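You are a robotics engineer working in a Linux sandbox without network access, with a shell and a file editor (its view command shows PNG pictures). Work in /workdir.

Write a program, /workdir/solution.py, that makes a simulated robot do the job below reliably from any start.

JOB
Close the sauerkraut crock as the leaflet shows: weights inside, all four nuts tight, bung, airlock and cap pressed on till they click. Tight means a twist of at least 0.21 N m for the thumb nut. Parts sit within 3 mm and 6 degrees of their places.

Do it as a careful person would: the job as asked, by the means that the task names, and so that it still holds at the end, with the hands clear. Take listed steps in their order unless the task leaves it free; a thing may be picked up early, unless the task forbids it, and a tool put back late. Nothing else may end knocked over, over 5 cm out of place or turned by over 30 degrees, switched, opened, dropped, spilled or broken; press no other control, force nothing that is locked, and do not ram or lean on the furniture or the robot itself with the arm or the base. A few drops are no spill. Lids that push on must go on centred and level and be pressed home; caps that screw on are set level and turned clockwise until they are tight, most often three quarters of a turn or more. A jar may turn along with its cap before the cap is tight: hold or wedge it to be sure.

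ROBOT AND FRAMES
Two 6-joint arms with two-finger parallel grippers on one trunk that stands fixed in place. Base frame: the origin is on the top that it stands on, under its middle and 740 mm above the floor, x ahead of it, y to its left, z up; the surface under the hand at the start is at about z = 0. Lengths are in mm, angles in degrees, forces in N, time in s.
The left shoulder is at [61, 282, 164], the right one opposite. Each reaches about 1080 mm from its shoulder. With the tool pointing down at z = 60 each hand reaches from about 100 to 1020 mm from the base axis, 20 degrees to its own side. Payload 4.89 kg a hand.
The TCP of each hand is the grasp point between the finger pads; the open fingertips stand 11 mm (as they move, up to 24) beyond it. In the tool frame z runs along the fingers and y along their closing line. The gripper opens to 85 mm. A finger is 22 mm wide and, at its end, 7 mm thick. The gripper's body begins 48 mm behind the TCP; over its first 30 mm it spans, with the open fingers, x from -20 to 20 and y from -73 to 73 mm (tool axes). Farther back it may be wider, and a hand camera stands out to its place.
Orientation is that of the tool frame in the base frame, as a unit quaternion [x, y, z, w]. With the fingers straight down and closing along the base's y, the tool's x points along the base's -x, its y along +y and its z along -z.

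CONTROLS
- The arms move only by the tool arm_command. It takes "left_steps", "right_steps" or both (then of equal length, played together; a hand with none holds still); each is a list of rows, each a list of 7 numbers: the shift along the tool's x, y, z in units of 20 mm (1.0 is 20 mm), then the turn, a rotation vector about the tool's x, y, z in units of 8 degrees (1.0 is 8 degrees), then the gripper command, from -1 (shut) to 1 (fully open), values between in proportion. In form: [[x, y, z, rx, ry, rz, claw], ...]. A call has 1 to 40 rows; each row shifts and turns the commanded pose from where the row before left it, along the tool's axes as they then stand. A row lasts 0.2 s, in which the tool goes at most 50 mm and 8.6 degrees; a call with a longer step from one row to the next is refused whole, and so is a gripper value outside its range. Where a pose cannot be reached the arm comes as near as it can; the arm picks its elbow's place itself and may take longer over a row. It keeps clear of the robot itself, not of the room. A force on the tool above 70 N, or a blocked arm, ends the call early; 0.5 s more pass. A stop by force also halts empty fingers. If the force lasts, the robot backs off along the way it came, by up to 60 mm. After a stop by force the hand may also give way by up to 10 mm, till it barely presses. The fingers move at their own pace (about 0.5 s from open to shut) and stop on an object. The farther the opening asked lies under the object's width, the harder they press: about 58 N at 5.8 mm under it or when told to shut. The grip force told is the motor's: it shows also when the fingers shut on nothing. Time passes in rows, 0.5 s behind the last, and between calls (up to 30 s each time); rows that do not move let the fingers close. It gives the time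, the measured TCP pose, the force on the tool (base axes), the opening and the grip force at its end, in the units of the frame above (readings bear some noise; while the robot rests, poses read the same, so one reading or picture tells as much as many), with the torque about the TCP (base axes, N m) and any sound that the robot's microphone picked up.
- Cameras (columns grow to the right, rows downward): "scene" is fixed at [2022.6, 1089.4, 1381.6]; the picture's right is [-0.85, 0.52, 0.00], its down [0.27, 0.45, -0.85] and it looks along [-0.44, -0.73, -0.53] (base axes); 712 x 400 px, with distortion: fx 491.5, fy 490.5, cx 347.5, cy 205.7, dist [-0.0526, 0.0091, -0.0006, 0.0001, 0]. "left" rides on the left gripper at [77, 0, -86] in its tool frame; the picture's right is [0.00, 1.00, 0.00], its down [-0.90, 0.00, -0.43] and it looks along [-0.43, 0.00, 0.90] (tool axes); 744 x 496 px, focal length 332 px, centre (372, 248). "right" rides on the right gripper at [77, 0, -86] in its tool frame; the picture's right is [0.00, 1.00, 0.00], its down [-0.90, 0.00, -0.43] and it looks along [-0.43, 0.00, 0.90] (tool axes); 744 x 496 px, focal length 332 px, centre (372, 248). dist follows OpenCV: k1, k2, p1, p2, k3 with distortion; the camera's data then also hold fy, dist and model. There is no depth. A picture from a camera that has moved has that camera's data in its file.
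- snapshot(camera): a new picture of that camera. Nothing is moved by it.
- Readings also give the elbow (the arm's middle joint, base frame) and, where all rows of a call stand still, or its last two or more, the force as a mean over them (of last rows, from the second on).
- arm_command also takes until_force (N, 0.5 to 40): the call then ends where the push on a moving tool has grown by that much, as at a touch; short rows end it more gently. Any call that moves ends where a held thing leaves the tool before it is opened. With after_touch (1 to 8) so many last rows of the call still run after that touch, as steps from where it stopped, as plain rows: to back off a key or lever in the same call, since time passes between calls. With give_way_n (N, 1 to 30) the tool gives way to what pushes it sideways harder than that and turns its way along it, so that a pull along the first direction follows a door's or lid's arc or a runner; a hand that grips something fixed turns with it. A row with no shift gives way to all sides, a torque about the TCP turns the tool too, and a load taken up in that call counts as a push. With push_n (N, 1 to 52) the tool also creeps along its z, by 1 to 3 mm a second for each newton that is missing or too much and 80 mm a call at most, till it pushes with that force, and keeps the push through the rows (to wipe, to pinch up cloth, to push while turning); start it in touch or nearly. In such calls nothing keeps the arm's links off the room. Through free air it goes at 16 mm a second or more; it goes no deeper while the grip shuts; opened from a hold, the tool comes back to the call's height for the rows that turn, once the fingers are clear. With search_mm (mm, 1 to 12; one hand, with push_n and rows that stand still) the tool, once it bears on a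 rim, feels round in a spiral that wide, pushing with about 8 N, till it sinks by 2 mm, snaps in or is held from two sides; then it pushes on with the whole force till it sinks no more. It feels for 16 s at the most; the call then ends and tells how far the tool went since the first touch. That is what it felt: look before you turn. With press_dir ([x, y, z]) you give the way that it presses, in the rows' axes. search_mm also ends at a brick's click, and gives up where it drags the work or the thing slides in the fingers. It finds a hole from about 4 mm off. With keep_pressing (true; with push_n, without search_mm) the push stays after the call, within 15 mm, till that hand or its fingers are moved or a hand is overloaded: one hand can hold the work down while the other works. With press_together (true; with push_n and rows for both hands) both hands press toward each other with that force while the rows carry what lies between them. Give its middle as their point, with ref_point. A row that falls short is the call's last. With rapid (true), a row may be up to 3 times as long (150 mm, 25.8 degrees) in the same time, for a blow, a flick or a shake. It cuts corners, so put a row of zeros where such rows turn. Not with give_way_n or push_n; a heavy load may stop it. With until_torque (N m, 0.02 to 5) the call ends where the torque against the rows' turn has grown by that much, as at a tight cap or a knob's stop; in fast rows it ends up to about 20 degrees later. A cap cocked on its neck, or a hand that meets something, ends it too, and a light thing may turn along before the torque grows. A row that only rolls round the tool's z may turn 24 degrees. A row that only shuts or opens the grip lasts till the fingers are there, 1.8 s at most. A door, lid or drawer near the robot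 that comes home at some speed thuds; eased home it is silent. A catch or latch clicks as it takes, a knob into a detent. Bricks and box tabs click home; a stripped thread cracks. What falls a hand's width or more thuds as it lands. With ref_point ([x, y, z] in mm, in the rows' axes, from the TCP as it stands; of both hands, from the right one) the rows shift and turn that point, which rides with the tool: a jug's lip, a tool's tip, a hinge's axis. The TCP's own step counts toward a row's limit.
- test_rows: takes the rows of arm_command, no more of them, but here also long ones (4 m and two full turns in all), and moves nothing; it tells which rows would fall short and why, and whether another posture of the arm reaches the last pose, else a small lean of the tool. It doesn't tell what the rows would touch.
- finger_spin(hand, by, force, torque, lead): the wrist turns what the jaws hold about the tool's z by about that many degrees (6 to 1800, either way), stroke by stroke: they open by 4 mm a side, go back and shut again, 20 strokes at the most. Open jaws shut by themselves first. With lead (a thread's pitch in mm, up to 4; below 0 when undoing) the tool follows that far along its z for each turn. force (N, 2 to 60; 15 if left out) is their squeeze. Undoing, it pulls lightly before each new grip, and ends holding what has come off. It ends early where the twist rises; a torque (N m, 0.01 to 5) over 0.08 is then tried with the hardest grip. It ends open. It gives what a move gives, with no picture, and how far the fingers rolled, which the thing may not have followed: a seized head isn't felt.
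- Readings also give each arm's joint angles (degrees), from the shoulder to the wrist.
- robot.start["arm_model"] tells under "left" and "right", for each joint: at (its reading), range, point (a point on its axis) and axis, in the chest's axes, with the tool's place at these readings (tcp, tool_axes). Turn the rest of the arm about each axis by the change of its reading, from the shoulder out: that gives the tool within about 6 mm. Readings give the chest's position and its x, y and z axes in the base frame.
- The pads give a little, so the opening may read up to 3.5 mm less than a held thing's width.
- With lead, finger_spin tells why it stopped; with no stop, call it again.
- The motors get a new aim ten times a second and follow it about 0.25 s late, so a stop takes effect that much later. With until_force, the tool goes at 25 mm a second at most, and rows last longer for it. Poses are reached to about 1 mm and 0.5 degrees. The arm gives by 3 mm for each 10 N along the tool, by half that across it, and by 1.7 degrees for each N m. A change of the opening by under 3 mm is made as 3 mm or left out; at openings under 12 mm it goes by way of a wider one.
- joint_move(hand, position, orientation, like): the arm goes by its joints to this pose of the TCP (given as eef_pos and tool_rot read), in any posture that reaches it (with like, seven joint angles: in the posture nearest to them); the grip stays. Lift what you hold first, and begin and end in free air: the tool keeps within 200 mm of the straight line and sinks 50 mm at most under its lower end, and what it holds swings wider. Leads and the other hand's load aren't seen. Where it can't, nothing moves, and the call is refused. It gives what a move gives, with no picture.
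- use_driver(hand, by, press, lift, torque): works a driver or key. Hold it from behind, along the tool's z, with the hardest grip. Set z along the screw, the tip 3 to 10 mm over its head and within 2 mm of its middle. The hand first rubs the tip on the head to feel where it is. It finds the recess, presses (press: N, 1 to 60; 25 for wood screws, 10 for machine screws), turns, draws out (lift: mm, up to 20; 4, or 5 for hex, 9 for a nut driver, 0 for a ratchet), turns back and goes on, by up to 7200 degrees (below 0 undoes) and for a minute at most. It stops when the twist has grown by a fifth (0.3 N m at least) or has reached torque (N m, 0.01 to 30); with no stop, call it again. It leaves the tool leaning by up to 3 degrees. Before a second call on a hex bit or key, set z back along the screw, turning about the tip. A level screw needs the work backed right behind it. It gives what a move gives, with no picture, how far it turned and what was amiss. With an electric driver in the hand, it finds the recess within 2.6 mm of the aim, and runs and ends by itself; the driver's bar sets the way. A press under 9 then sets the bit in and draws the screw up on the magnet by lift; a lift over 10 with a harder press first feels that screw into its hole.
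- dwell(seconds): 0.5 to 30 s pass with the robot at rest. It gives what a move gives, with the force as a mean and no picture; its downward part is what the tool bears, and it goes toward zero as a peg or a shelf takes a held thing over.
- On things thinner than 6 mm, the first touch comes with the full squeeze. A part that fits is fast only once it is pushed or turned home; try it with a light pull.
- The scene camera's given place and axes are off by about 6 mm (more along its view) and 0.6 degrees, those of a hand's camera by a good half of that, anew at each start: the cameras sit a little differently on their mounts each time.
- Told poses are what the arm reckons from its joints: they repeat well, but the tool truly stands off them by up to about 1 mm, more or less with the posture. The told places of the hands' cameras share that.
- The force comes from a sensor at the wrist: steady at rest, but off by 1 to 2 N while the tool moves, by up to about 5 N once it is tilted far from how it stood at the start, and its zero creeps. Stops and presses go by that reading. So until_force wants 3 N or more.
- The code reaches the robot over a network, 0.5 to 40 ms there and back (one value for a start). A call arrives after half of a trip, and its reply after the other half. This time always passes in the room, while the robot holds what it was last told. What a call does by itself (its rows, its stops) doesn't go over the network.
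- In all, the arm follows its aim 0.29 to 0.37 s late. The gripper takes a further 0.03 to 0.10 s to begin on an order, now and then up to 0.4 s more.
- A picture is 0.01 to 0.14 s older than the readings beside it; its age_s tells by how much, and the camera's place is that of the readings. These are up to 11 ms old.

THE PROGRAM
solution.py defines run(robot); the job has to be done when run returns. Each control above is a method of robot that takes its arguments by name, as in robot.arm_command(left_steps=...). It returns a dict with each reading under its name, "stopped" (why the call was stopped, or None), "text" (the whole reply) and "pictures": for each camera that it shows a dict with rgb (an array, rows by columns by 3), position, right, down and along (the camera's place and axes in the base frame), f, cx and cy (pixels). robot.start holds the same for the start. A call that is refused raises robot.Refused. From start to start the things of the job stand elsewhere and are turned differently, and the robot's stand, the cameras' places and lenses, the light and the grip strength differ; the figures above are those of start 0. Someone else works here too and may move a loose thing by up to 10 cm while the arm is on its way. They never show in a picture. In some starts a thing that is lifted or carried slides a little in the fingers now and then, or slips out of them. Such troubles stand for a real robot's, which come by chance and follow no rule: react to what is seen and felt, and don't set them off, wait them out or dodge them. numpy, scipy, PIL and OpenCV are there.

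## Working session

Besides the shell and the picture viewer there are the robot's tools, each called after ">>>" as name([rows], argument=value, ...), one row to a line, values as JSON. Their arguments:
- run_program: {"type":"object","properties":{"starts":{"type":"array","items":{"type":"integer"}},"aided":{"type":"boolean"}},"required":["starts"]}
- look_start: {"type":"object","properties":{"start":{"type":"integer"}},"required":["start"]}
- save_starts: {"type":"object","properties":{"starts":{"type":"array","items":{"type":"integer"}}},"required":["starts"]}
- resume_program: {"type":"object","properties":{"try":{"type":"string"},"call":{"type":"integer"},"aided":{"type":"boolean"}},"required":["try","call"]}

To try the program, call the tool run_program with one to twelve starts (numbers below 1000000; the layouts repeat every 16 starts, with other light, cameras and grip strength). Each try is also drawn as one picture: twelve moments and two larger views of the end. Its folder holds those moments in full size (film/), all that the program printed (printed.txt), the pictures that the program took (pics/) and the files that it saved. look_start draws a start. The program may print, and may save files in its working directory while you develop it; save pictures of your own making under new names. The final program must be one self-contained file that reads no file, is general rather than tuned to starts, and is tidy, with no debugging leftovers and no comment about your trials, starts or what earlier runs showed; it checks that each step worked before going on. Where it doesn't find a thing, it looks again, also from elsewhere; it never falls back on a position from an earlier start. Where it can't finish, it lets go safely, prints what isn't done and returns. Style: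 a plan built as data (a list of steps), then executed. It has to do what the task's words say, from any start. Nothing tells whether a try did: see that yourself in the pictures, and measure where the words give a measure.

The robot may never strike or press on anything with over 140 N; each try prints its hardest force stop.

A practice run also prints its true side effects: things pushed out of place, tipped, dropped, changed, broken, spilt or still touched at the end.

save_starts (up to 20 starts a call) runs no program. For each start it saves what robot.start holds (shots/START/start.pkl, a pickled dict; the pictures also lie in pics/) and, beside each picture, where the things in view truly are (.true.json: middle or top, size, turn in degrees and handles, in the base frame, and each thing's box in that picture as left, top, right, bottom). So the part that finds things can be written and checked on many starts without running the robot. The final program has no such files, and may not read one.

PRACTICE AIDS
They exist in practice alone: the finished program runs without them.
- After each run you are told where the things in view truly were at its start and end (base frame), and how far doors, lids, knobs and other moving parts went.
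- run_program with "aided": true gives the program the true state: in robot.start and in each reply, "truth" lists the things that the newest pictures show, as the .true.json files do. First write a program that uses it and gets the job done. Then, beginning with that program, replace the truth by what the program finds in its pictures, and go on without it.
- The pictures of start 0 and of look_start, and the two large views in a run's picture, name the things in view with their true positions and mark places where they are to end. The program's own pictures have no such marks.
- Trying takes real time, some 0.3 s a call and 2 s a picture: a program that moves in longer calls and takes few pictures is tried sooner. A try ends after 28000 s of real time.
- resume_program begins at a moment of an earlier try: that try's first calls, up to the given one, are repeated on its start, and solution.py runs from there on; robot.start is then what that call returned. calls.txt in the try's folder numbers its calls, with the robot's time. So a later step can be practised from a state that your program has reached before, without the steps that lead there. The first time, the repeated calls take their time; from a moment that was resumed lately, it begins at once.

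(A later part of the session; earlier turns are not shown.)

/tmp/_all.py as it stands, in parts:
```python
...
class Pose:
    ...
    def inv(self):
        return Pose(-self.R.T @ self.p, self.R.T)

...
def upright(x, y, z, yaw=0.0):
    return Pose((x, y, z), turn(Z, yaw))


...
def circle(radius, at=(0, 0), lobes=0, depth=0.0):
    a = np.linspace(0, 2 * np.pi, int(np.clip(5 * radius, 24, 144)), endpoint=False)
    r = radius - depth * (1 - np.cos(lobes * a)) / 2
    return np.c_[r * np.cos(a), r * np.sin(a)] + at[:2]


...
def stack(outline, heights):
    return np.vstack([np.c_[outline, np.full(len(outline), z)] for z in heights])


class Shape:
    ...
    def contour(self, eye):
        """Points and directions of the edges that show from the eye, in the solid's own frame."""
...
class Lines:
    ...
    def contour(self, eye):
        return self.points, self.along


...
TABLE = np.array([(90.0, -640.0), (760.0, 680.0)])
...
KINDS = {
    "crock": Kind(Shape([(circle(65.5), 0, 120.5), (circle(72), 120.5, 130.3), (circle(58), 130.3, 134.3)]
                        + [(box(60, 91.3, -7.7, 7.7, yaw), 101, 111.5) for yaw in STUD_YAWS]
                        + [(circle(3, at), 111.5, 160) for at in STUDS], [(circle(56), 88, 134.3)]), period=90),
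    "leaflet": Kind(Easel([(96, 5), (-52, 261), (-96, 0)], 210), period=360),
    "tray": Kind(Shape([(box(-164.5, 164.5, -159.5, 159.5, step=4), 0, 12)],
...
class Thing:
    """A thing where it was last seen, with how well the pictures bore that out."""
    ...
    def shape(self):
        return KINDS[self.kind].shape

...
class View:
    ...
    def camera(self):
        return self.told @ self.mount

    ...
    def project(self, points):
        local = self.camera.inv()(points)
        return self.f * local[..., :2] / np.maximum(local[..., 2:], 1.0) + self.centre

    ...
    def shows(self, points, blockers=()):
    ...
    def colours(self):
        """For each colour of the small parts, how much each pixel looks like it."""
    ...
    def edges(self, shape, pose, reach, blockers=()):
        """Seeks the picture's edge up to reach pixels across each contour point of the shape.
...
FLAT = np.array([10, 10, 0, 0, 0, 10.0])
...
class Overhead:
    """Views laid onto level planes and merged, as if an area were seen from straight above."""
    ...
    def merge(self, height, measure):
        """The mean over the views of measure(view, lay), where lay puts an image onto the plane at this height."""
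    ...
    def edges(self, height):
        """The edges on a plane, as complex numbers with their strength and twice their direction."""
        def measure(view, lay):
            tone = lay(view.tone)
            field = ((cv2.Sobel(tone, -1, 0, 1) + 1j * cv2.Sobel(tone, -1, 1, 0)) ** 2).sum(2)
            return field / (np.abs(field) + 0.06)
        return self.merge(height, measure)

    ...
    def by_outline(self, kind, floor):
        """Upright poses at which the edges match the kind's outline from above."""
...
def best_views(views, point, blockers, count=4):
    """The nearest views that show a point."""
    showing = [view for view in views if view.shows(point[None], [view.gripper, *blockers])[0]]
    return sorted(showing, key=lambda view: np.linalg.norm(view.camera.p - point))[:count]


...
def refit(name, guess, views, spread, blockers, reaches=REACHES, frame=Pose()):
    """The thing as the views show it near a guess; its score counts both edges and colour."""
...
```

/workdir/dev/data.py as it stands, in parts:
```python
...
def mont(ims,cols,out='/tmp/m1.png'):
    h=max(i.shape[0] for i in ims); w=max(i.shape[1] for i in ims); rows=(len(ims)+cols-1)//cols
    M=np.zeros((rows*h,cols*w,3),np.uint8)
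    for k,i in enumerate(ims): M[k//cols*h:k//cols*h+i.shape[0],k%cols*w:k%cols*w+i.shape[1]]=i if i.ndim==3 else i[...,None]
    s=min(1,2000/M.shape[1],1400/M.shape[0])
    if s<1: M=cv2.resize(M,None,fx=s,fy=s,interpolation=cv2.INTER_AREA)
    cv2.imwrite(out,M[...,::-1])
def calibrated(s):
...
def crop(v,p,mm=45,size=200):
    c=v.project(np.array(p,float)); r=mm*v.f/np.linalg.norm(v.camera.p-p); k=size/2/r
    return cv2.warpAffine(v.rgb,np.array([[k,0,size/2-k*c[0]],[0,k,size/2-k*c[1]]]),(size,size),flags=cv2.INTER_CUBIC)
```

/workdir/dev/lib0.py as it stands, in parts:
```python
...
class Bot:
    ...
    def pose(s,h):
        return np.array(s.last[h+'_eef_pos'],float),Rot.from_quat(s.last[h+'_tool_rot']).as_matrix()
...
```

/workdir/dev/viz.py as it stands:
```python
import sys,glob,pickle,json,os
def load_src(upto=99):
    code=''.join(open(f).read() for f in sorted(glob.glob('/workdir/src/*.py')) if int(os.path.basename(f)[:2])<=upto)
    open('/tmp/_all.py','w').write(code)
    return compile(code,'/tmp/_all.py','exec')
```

```bash
cd /workdir; export OMP_NUM_THREADS=1; cat > /tmp/a.py <<'E'
import os; os.environ['UPTO']='45'
exec(open('/workdir/dev/data.py').read())
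ims=[]
for s,nm in ((7,'bung'),(12,'bung'),(13,'bung'),(7,'cup'),(2,'cup'),(10,'cup'),(15,'cup')):
    V,T=calibrated(s); t=[t for t in T if nm in t['name']][0]; print(s,t)
    W=best_views([v for v in V if v.tag!='leaflet'],np.array(t['centre']),[],5)
    row=[]
    for v in W:
        row.append(crop(v,t['centre'],55))
    for v in W:
        rgb=v.rgb; c=v.colours['pale']; v.rgb=np.uint8(255*c); row.append(crop(v,t['centre'],55)); v.rgb=rgb
    ims+=row+[np.zeros((200,200,3),np.uint8)]*(10-len(row))
mont(ims,10)
for s in (12,14):
    V,T=calibrated(s); print([(t['name'],t['centre'],t['tilt']) for t in T])
E
python3 /tmp/a.py
```

```text
7 {'name': 'rubber bung', 'centre': [405.0, 345.0, 16.0], 'size': [32.0, 32.0, 23.0], 'yaw': -80.0, 'tilt': 0, 'foot_top_z': [4.0, 27.0]}
12 {'name': 'rubber bung', 'centre': [376.0, 277.0, 12.0], 'size': [32.0, 32.0, 23.0], 'yaw': -95.0, 'tilt': 0, 'foot_top_z': [0.0, 23.0]}
13 {'name': 'rubber bung', 'centre': [387.0, 245.0, 16.0], 'size': [32.0, 32.0, 23.0], 'yaw': 23.0, 'tilt': 0, 'foot_top_z': [4.0, 27.0]}
7 {'name': 'airlock cup', 'centre': [413.0, 422.0, 21.0], 'size': [34.0, 34.0, 75.0], 'yaw': 132.0, 'tilt': 90, 'foot_top_z': [4.0, 38.0]}
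2 {'name': 'airlock cup', 'centre': [466.0, 376.0, 21.0], 'size': [34.0, 34.0, 75.0], 'yaw': -37.0, 'tilt': 90, 'foot_top_z': [4.0, 38.0]}
10 {'name': 'airlock cup', 'centre': [498.0, 341.0, 21.0], 'size': [34.0, 34.0, 75.0], 'yaw': 47.0, 'tilt': 90, 'foot_top_z': [4.0, 38.0]}
15 {'name': 'airlock cup', 'centre': [459.0, 353.0, 21.0], 'size': [34.0, 34.0, 75.0], 'yaw': -27.0, 'tilt': 90, 'foot_top_z': [4.0, 38.0]}
[('kraut crock', [567.0, 60.0, 81.0], 0), ('stoneware weight', [460.0, -152.0, 22.0], 0), ('stoneware weight', [652.0, -349.0, 22.0], 0), ('crock gasket', [495.0, -326.0, 16.0], 0), ('crock lid', [634.0, -183.0, 19.0], 0), ('airlock float', [435.0, 336.0, 20.0], 0), ('thumb nut', [482.0, 263.0, 14.0], 0), ('thumb nut', [640.0, 310.0, 14.0], 0), ('thumb nut', [408.0, -9.0, 10.0], 0), ('thumb nut', [426.0, 277.0, 14.0], 0), ('rubber bung', [376.0, 277.0, 12.0], 0), ('airlock cup', [444.0, 381.0, 21.0], 90), ('airlock cap', [640.0, 395.0, 10.0], 0), ('airlock tray', [550.0, 355.0, 13.0], 0), ('lid tray', [567.0, -256.0, 6.0], 0), ('crock leaflet', [171.0, 55.0, 133.0], 0), ('crock leaflet', [172.0, 55.0, 133.0], 0)]
[('kraut crock', [515.0, -35.0, 81.0], 0), ('stoneware weight', [467.0, -276.0, 22.0], 0), ('stoneware weight', [653.0, -431.0, 22.0], 0), ('crock gasket', [495.0, -429.0, 16.0], 0), ('crock lid', [614.0, -269.0, 19.0], 0), ('airlock float', [598.0, 351.0, 20.0], 0), ('thumb nut', [639.0, 109.0, 14.0], 0), ('thumb nut', [633.0, 171.0, 14.0], 0), ('thumb nut', [554.0, 108.0, 14.0], 0), ('thumb nut', [433.0, 336.0, 14.0], 0), ('rubber bung', [367.0, 165.0, 12.0], 0), ('airlock cup', [512.0, 313.0, 21.0], 90), ('airlock cap', [640.0, 295.0, 10.0], 0), ('airlock tray', [550.0, 255.0, 13.0], 0), ('lid tray', [557.0, -350.0, 6.0], 0), ('crock leaflet', [188.0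, 14.0, 133.0], 0)]
```

View /tmp/m1.png

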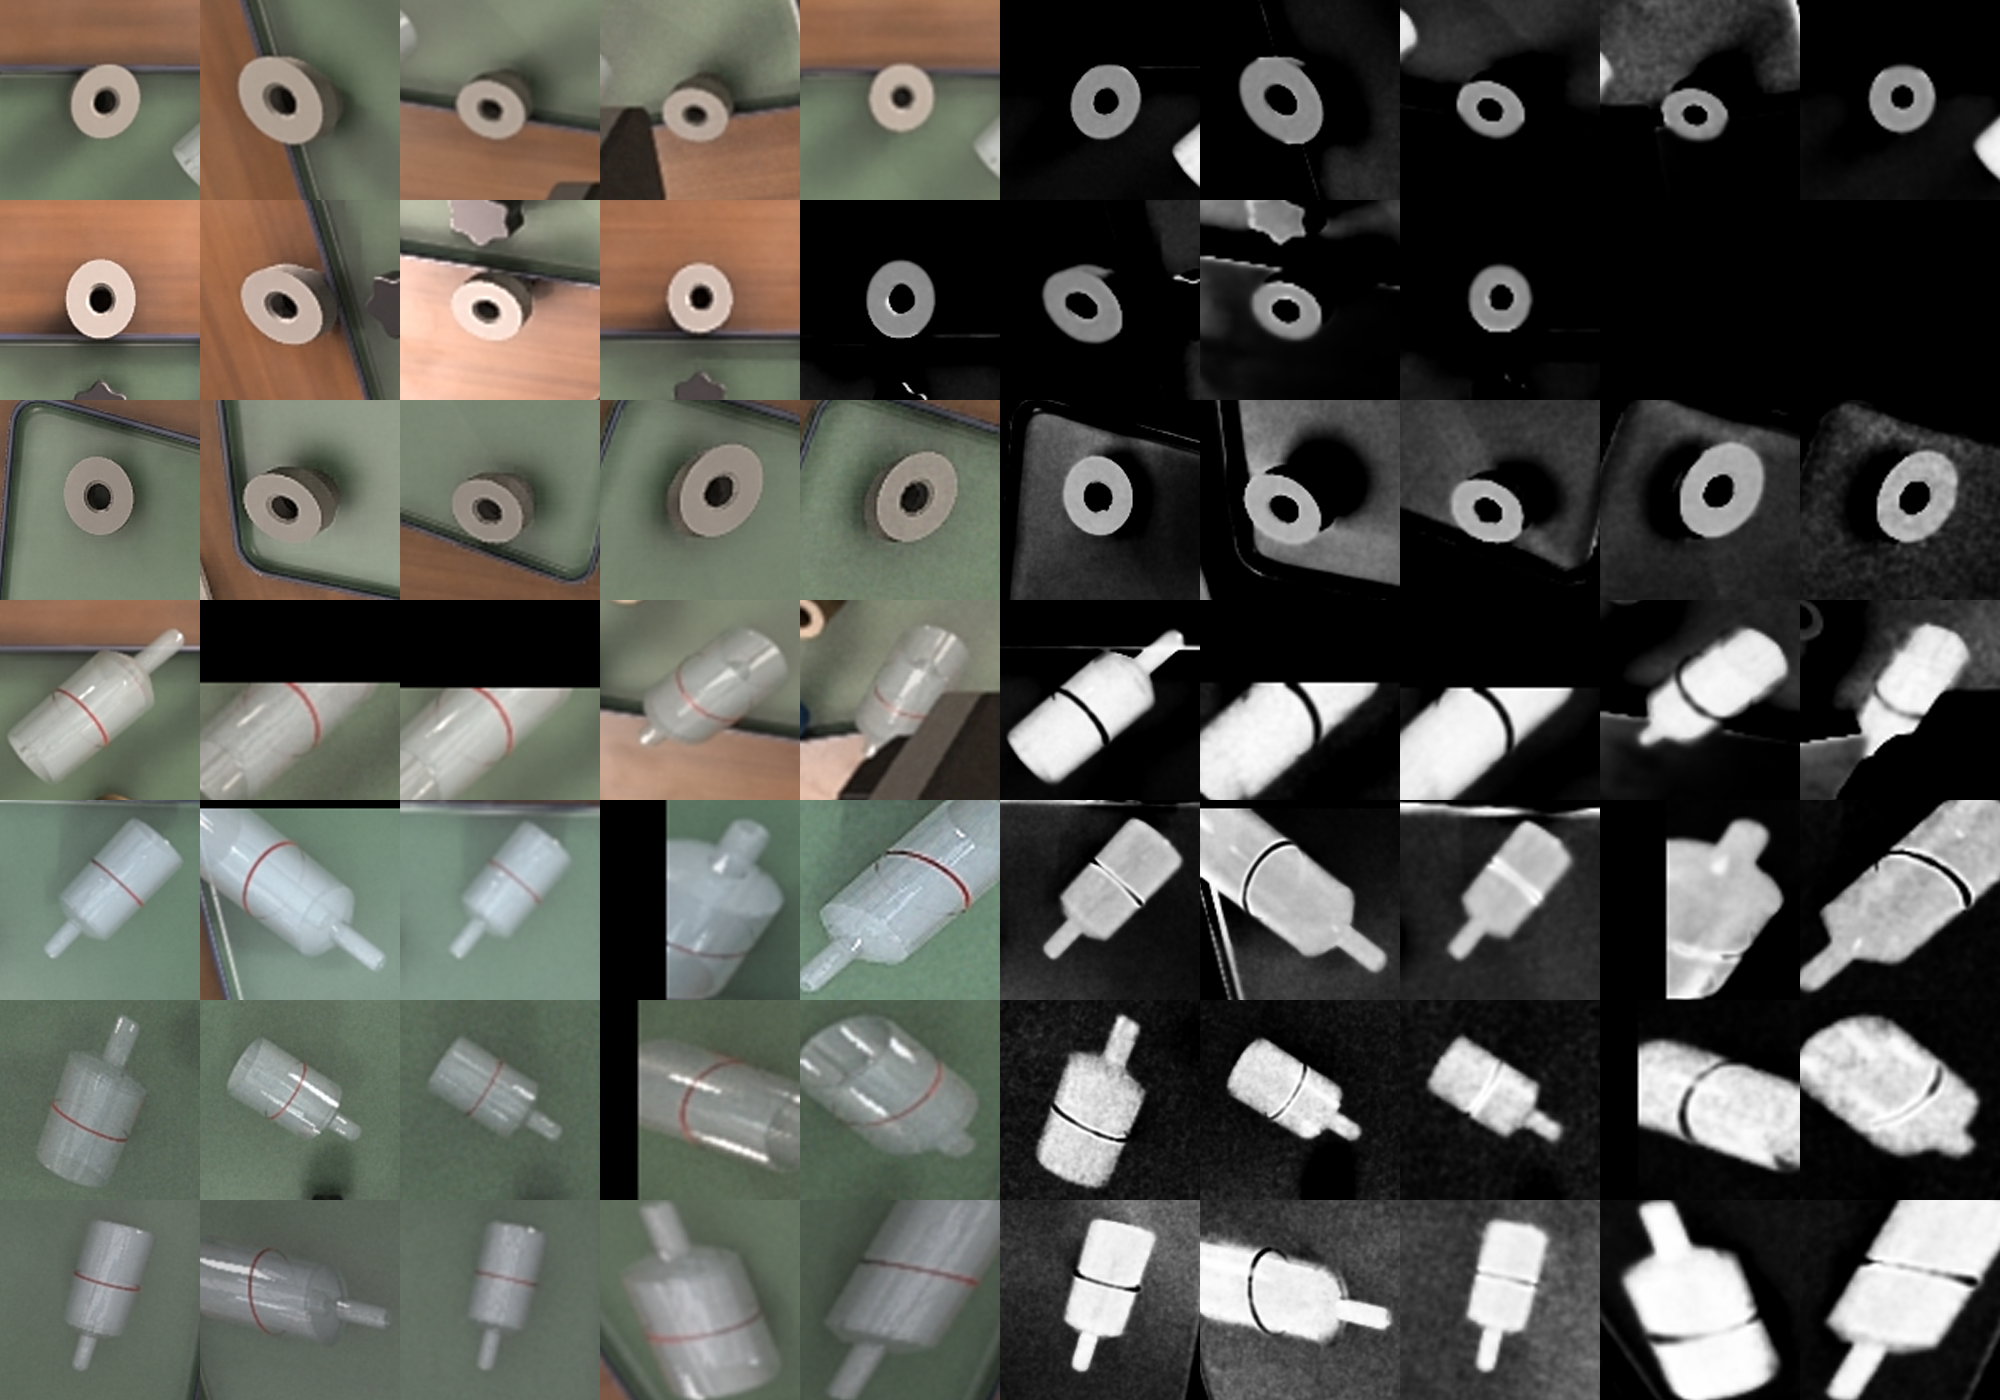

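```bash
cd /workdir; export OMP_NUM_THREADS=1; cat >> dev/data.py <<'E'
def overlay(v,things,col=(0,255,0),im=None):
    im=v.rgb.copy() if im is None else im
    for t in things:
        pts,_=t.shape.contour(t.pose.inv()(v.camera.p)); P=t.pose(pts); P=P[v.shows(P)]
        for u in v.project(P): im[int(round(u[1])),int(round(u[0]))]=col
    return im
NAME={'kraut crock':'crock','crock leaflet':'leaflet','lid tray':'tray','airlock tray':'tray','stoneware weight':'weight','crock gasket':'gasket','crock lid':'lid','airlock cap':'cap','airlock float':'float','thumb nut':'nut','airlock cup':'cup','rubber bung':'bung'}
E
cat > /tmp/a.py <<'E'
import os; os.environ['UPTO']='45'
exec(open('/workdir/dev/data.py').read())
ims=[]
for s in (6,12,5):
    V,T=calibrated(s); t=[t for t in T if 'leaflet' in t['name']][0]
    L=Thing('leaflet',upright(*t['centre'][:2],0,t['yaw']-90))
    W=[v for v in V if v.tag=='leaflet']
    print(s,t,refit('leaflet',L.pose,W,FLAT,[]).score,refit('leaflet',L.pose,W,FLAT,[]).pose.p)
    for v in W:
        im=v.rgb.copy()
        for u in v.project(L.pose(L.shape.points)): cv2.circle(im,(int(u[0]),int(u[1])),1,(255,0,255),-1)
        ims.append(im)
V,T=calibrated(4); print([t for t in T if 'tray' in t['name']]); ims+=[V[1].rgb]
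V,T=calibrated(14); ims+=[V[1].rgb,V[4].rgb]
mont(ims,3)
E
python3 /tmp/a.py
```

```text
6 {'name': 'crock leaflet', 'centre': [184.0, 22.0, 133.0], 'size': [420.0, 193.0, 265.0], 'yaw': 87.0, 'tilt': 0, 'foot_top_z': [0.0, 265.0]} 0.5764955181950183 [187.   22.6  -0. ]
12 {'name': 'crock leaflet', 'centre': [171.0, 55.0, 133.0], 'size': [420.0, 193.0, 265.0], 'yaw': 88.0, 'tilt': 0, 'foot_top_z': [0.0, 265.0]} 0.6991637880983742 [171.   54.5   0. ]
5 {'name': 'crock leaflet', 'centre': [182.0, 44.0, 133.0], 'size': [420.0, 193.0, 265.0], 'yaw': 90.0, 'tilt': 0, 'foot_top_z': [0.0, 265.0]} 0.6322382840518035 [181.2  44.7  -0. ]
[{'name': 'airlock tray', 'centre': [550.0, 255.0, 13.0], 'size': [330.0, 320.0, 26.0], 'yaw': 90.0, 'tilt': 0, 'foot_top_z': [0.0, 26.0]}, {'name': 'lid tray', 'centre': [558.0, -340.0, 6.0], 'size': [330.0, 320.0, 12.0], 'yaw': 89.0, 'tilt': 0, 'foot_top_z': [0.0, 12.0]}]
```

View /tmp/m1.png

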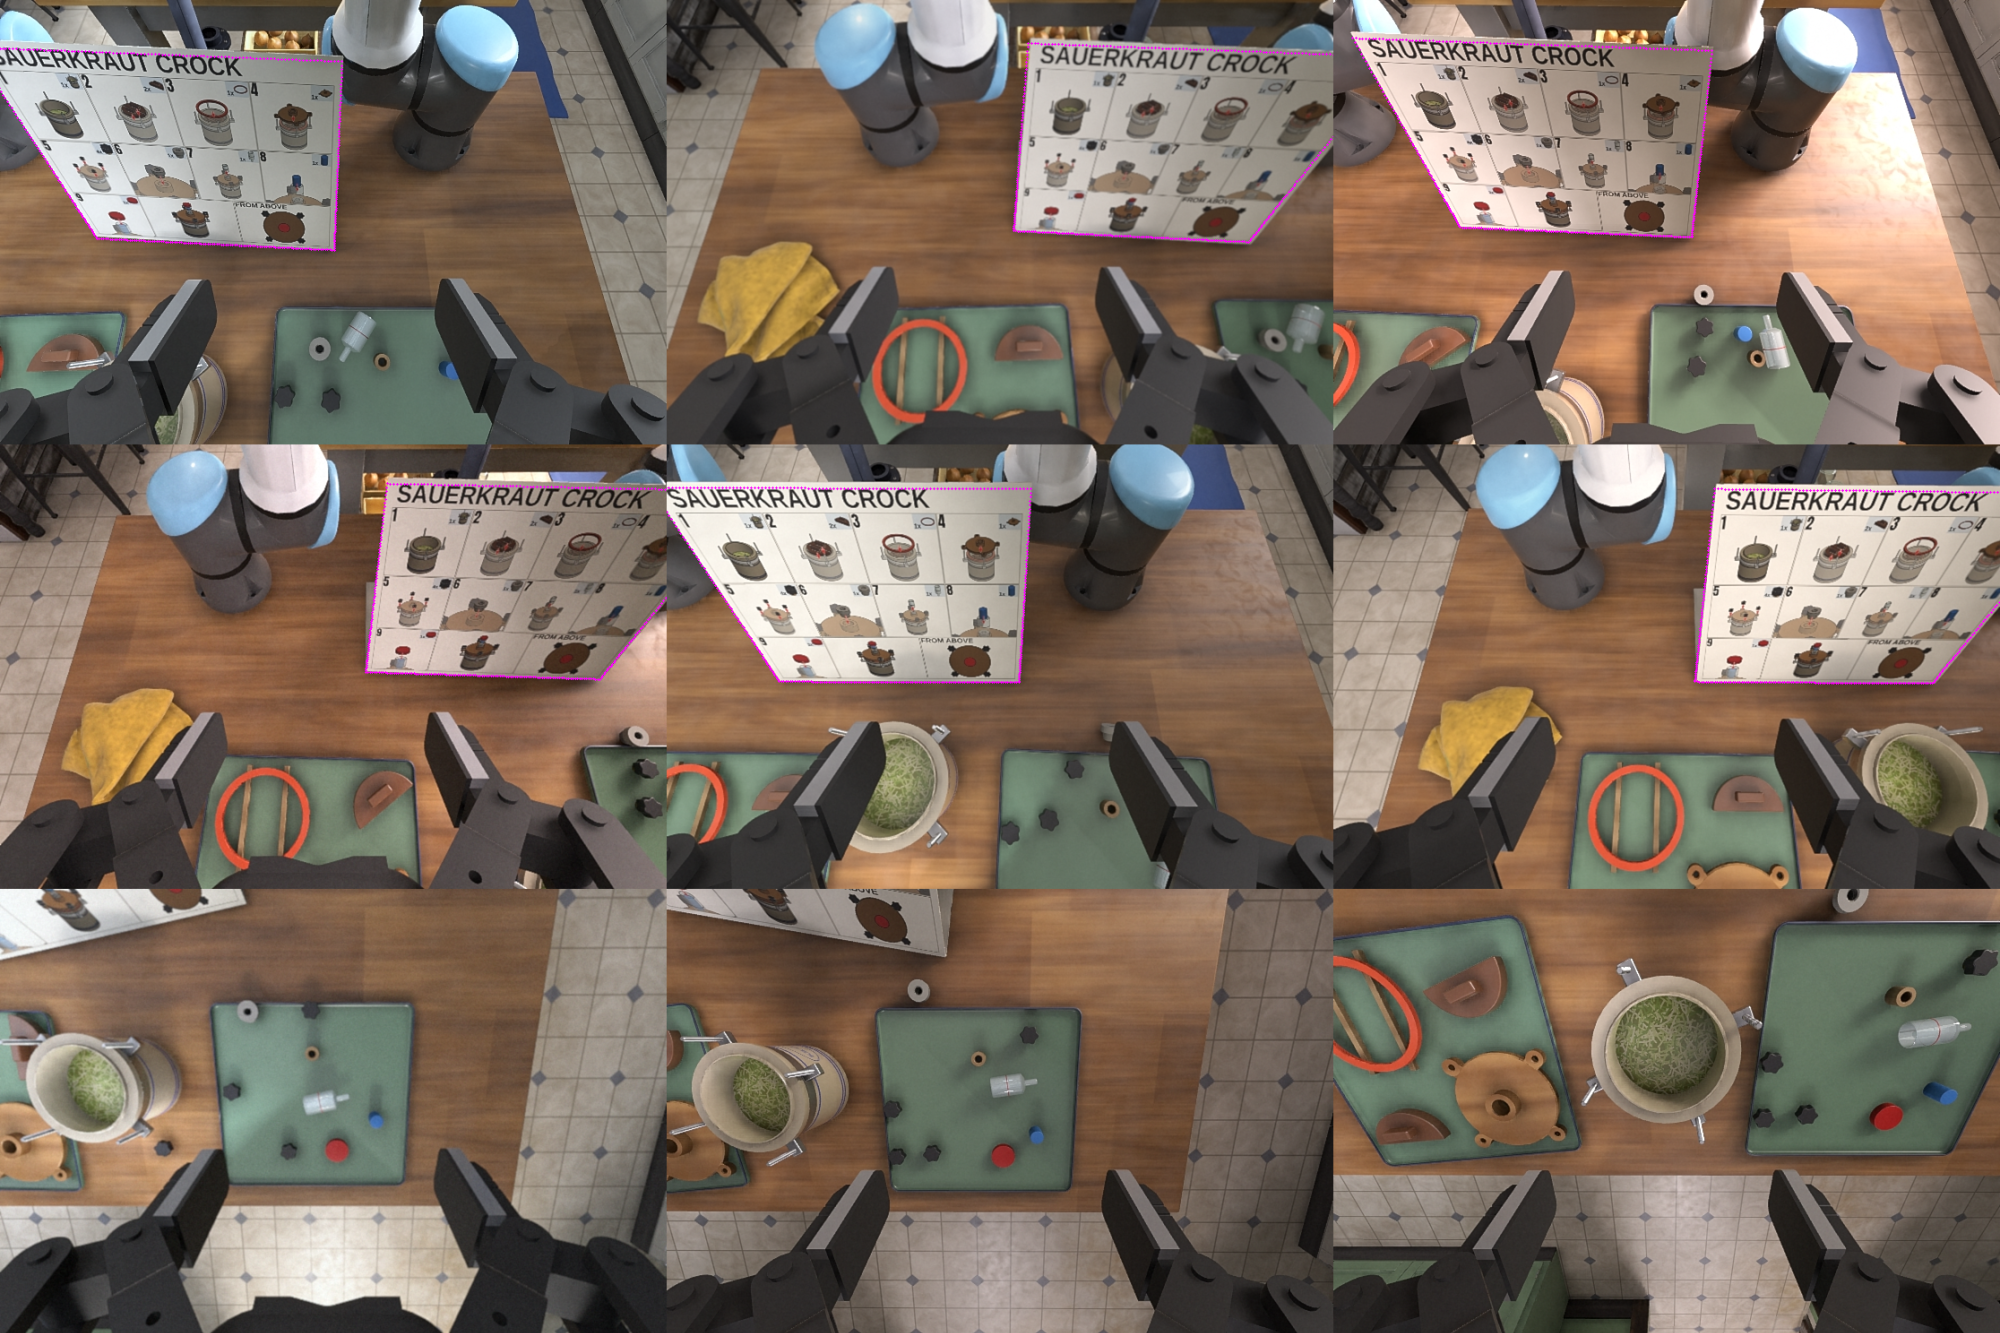

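```bash
cd /workdir; export OMP_NUM_THREADS=1; cat > /tmp/a.py <<'E'
import os; os.environ['UPTO']='45'
exec(open('/workdir/dev/data.py').read())
ims=[]
for s in (6,12):
    V,T=calibrated(s); t=[t for t in T if 'leaflet' in t['name']][0]
    W=[v for v in V if v.tag=='leaflet']
    o=Overhead(W,TABLE,[])
    print(t['centre'],t['yaw'],[(g.p,round(g.yaw)) for g in o.by_outline(KINDS['leaflet'],0)])
    for h in (5,261):
        e=o.edges(h); ims.append(np.uint8(np.clip(np.stack([e.real,-e.real,np.abs(e.imag)],2),0,1)*255))
V,T=calibrated(4); W=[v for v in V if v.tag not in('leaflet','near')]; o=Overhead(W,TABLE,[])
print([(g.p,round(g.yaw)) for g in o.by_outline(KINDS['tray'],0)])
e=o.edges(12); ims.append(np.uint8(np.clip(np.stack([e.real,-e.real,np.abs(e.imag)],2),0,1)*255))
V,T=calibrated(14); W=[v for v in V if v.tag not in('leaflet','near')]; o=Overhead(W,TABLE,[])
ims.append(np.uint8(255*o.merge(14,lambda v,lay:lay(v.colours['dark']))))
mont(ims,2)
E
python3 /tmp/a.py
```

```text
[184.0, 22.0, 133.0] 87.0 [(array([226., 578.,   0.]), 89), (array([184.,  42.,   0.]), -4), (array([292., 576.,   0.]), 89), (array([294.,  54.,   0.]), 176)]
[171.0, 55.0, 133.0] 88.0 [(array([170.,  38.,   0.]), -3), (array([172.,  72.,   0.]), -3), (array([362.,  42.,   0.]), 177), (array([364.,  82.,   0.]), 177)]
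[(array([ 556., -338.,    0.]), 89), (array([548., 252.,   0.]), 89), (array([592., 252.,   0.]), 91), (array([ 590., -338.,    0.]), 89), (array([ 518., -338.,    0.]), 89)]
```

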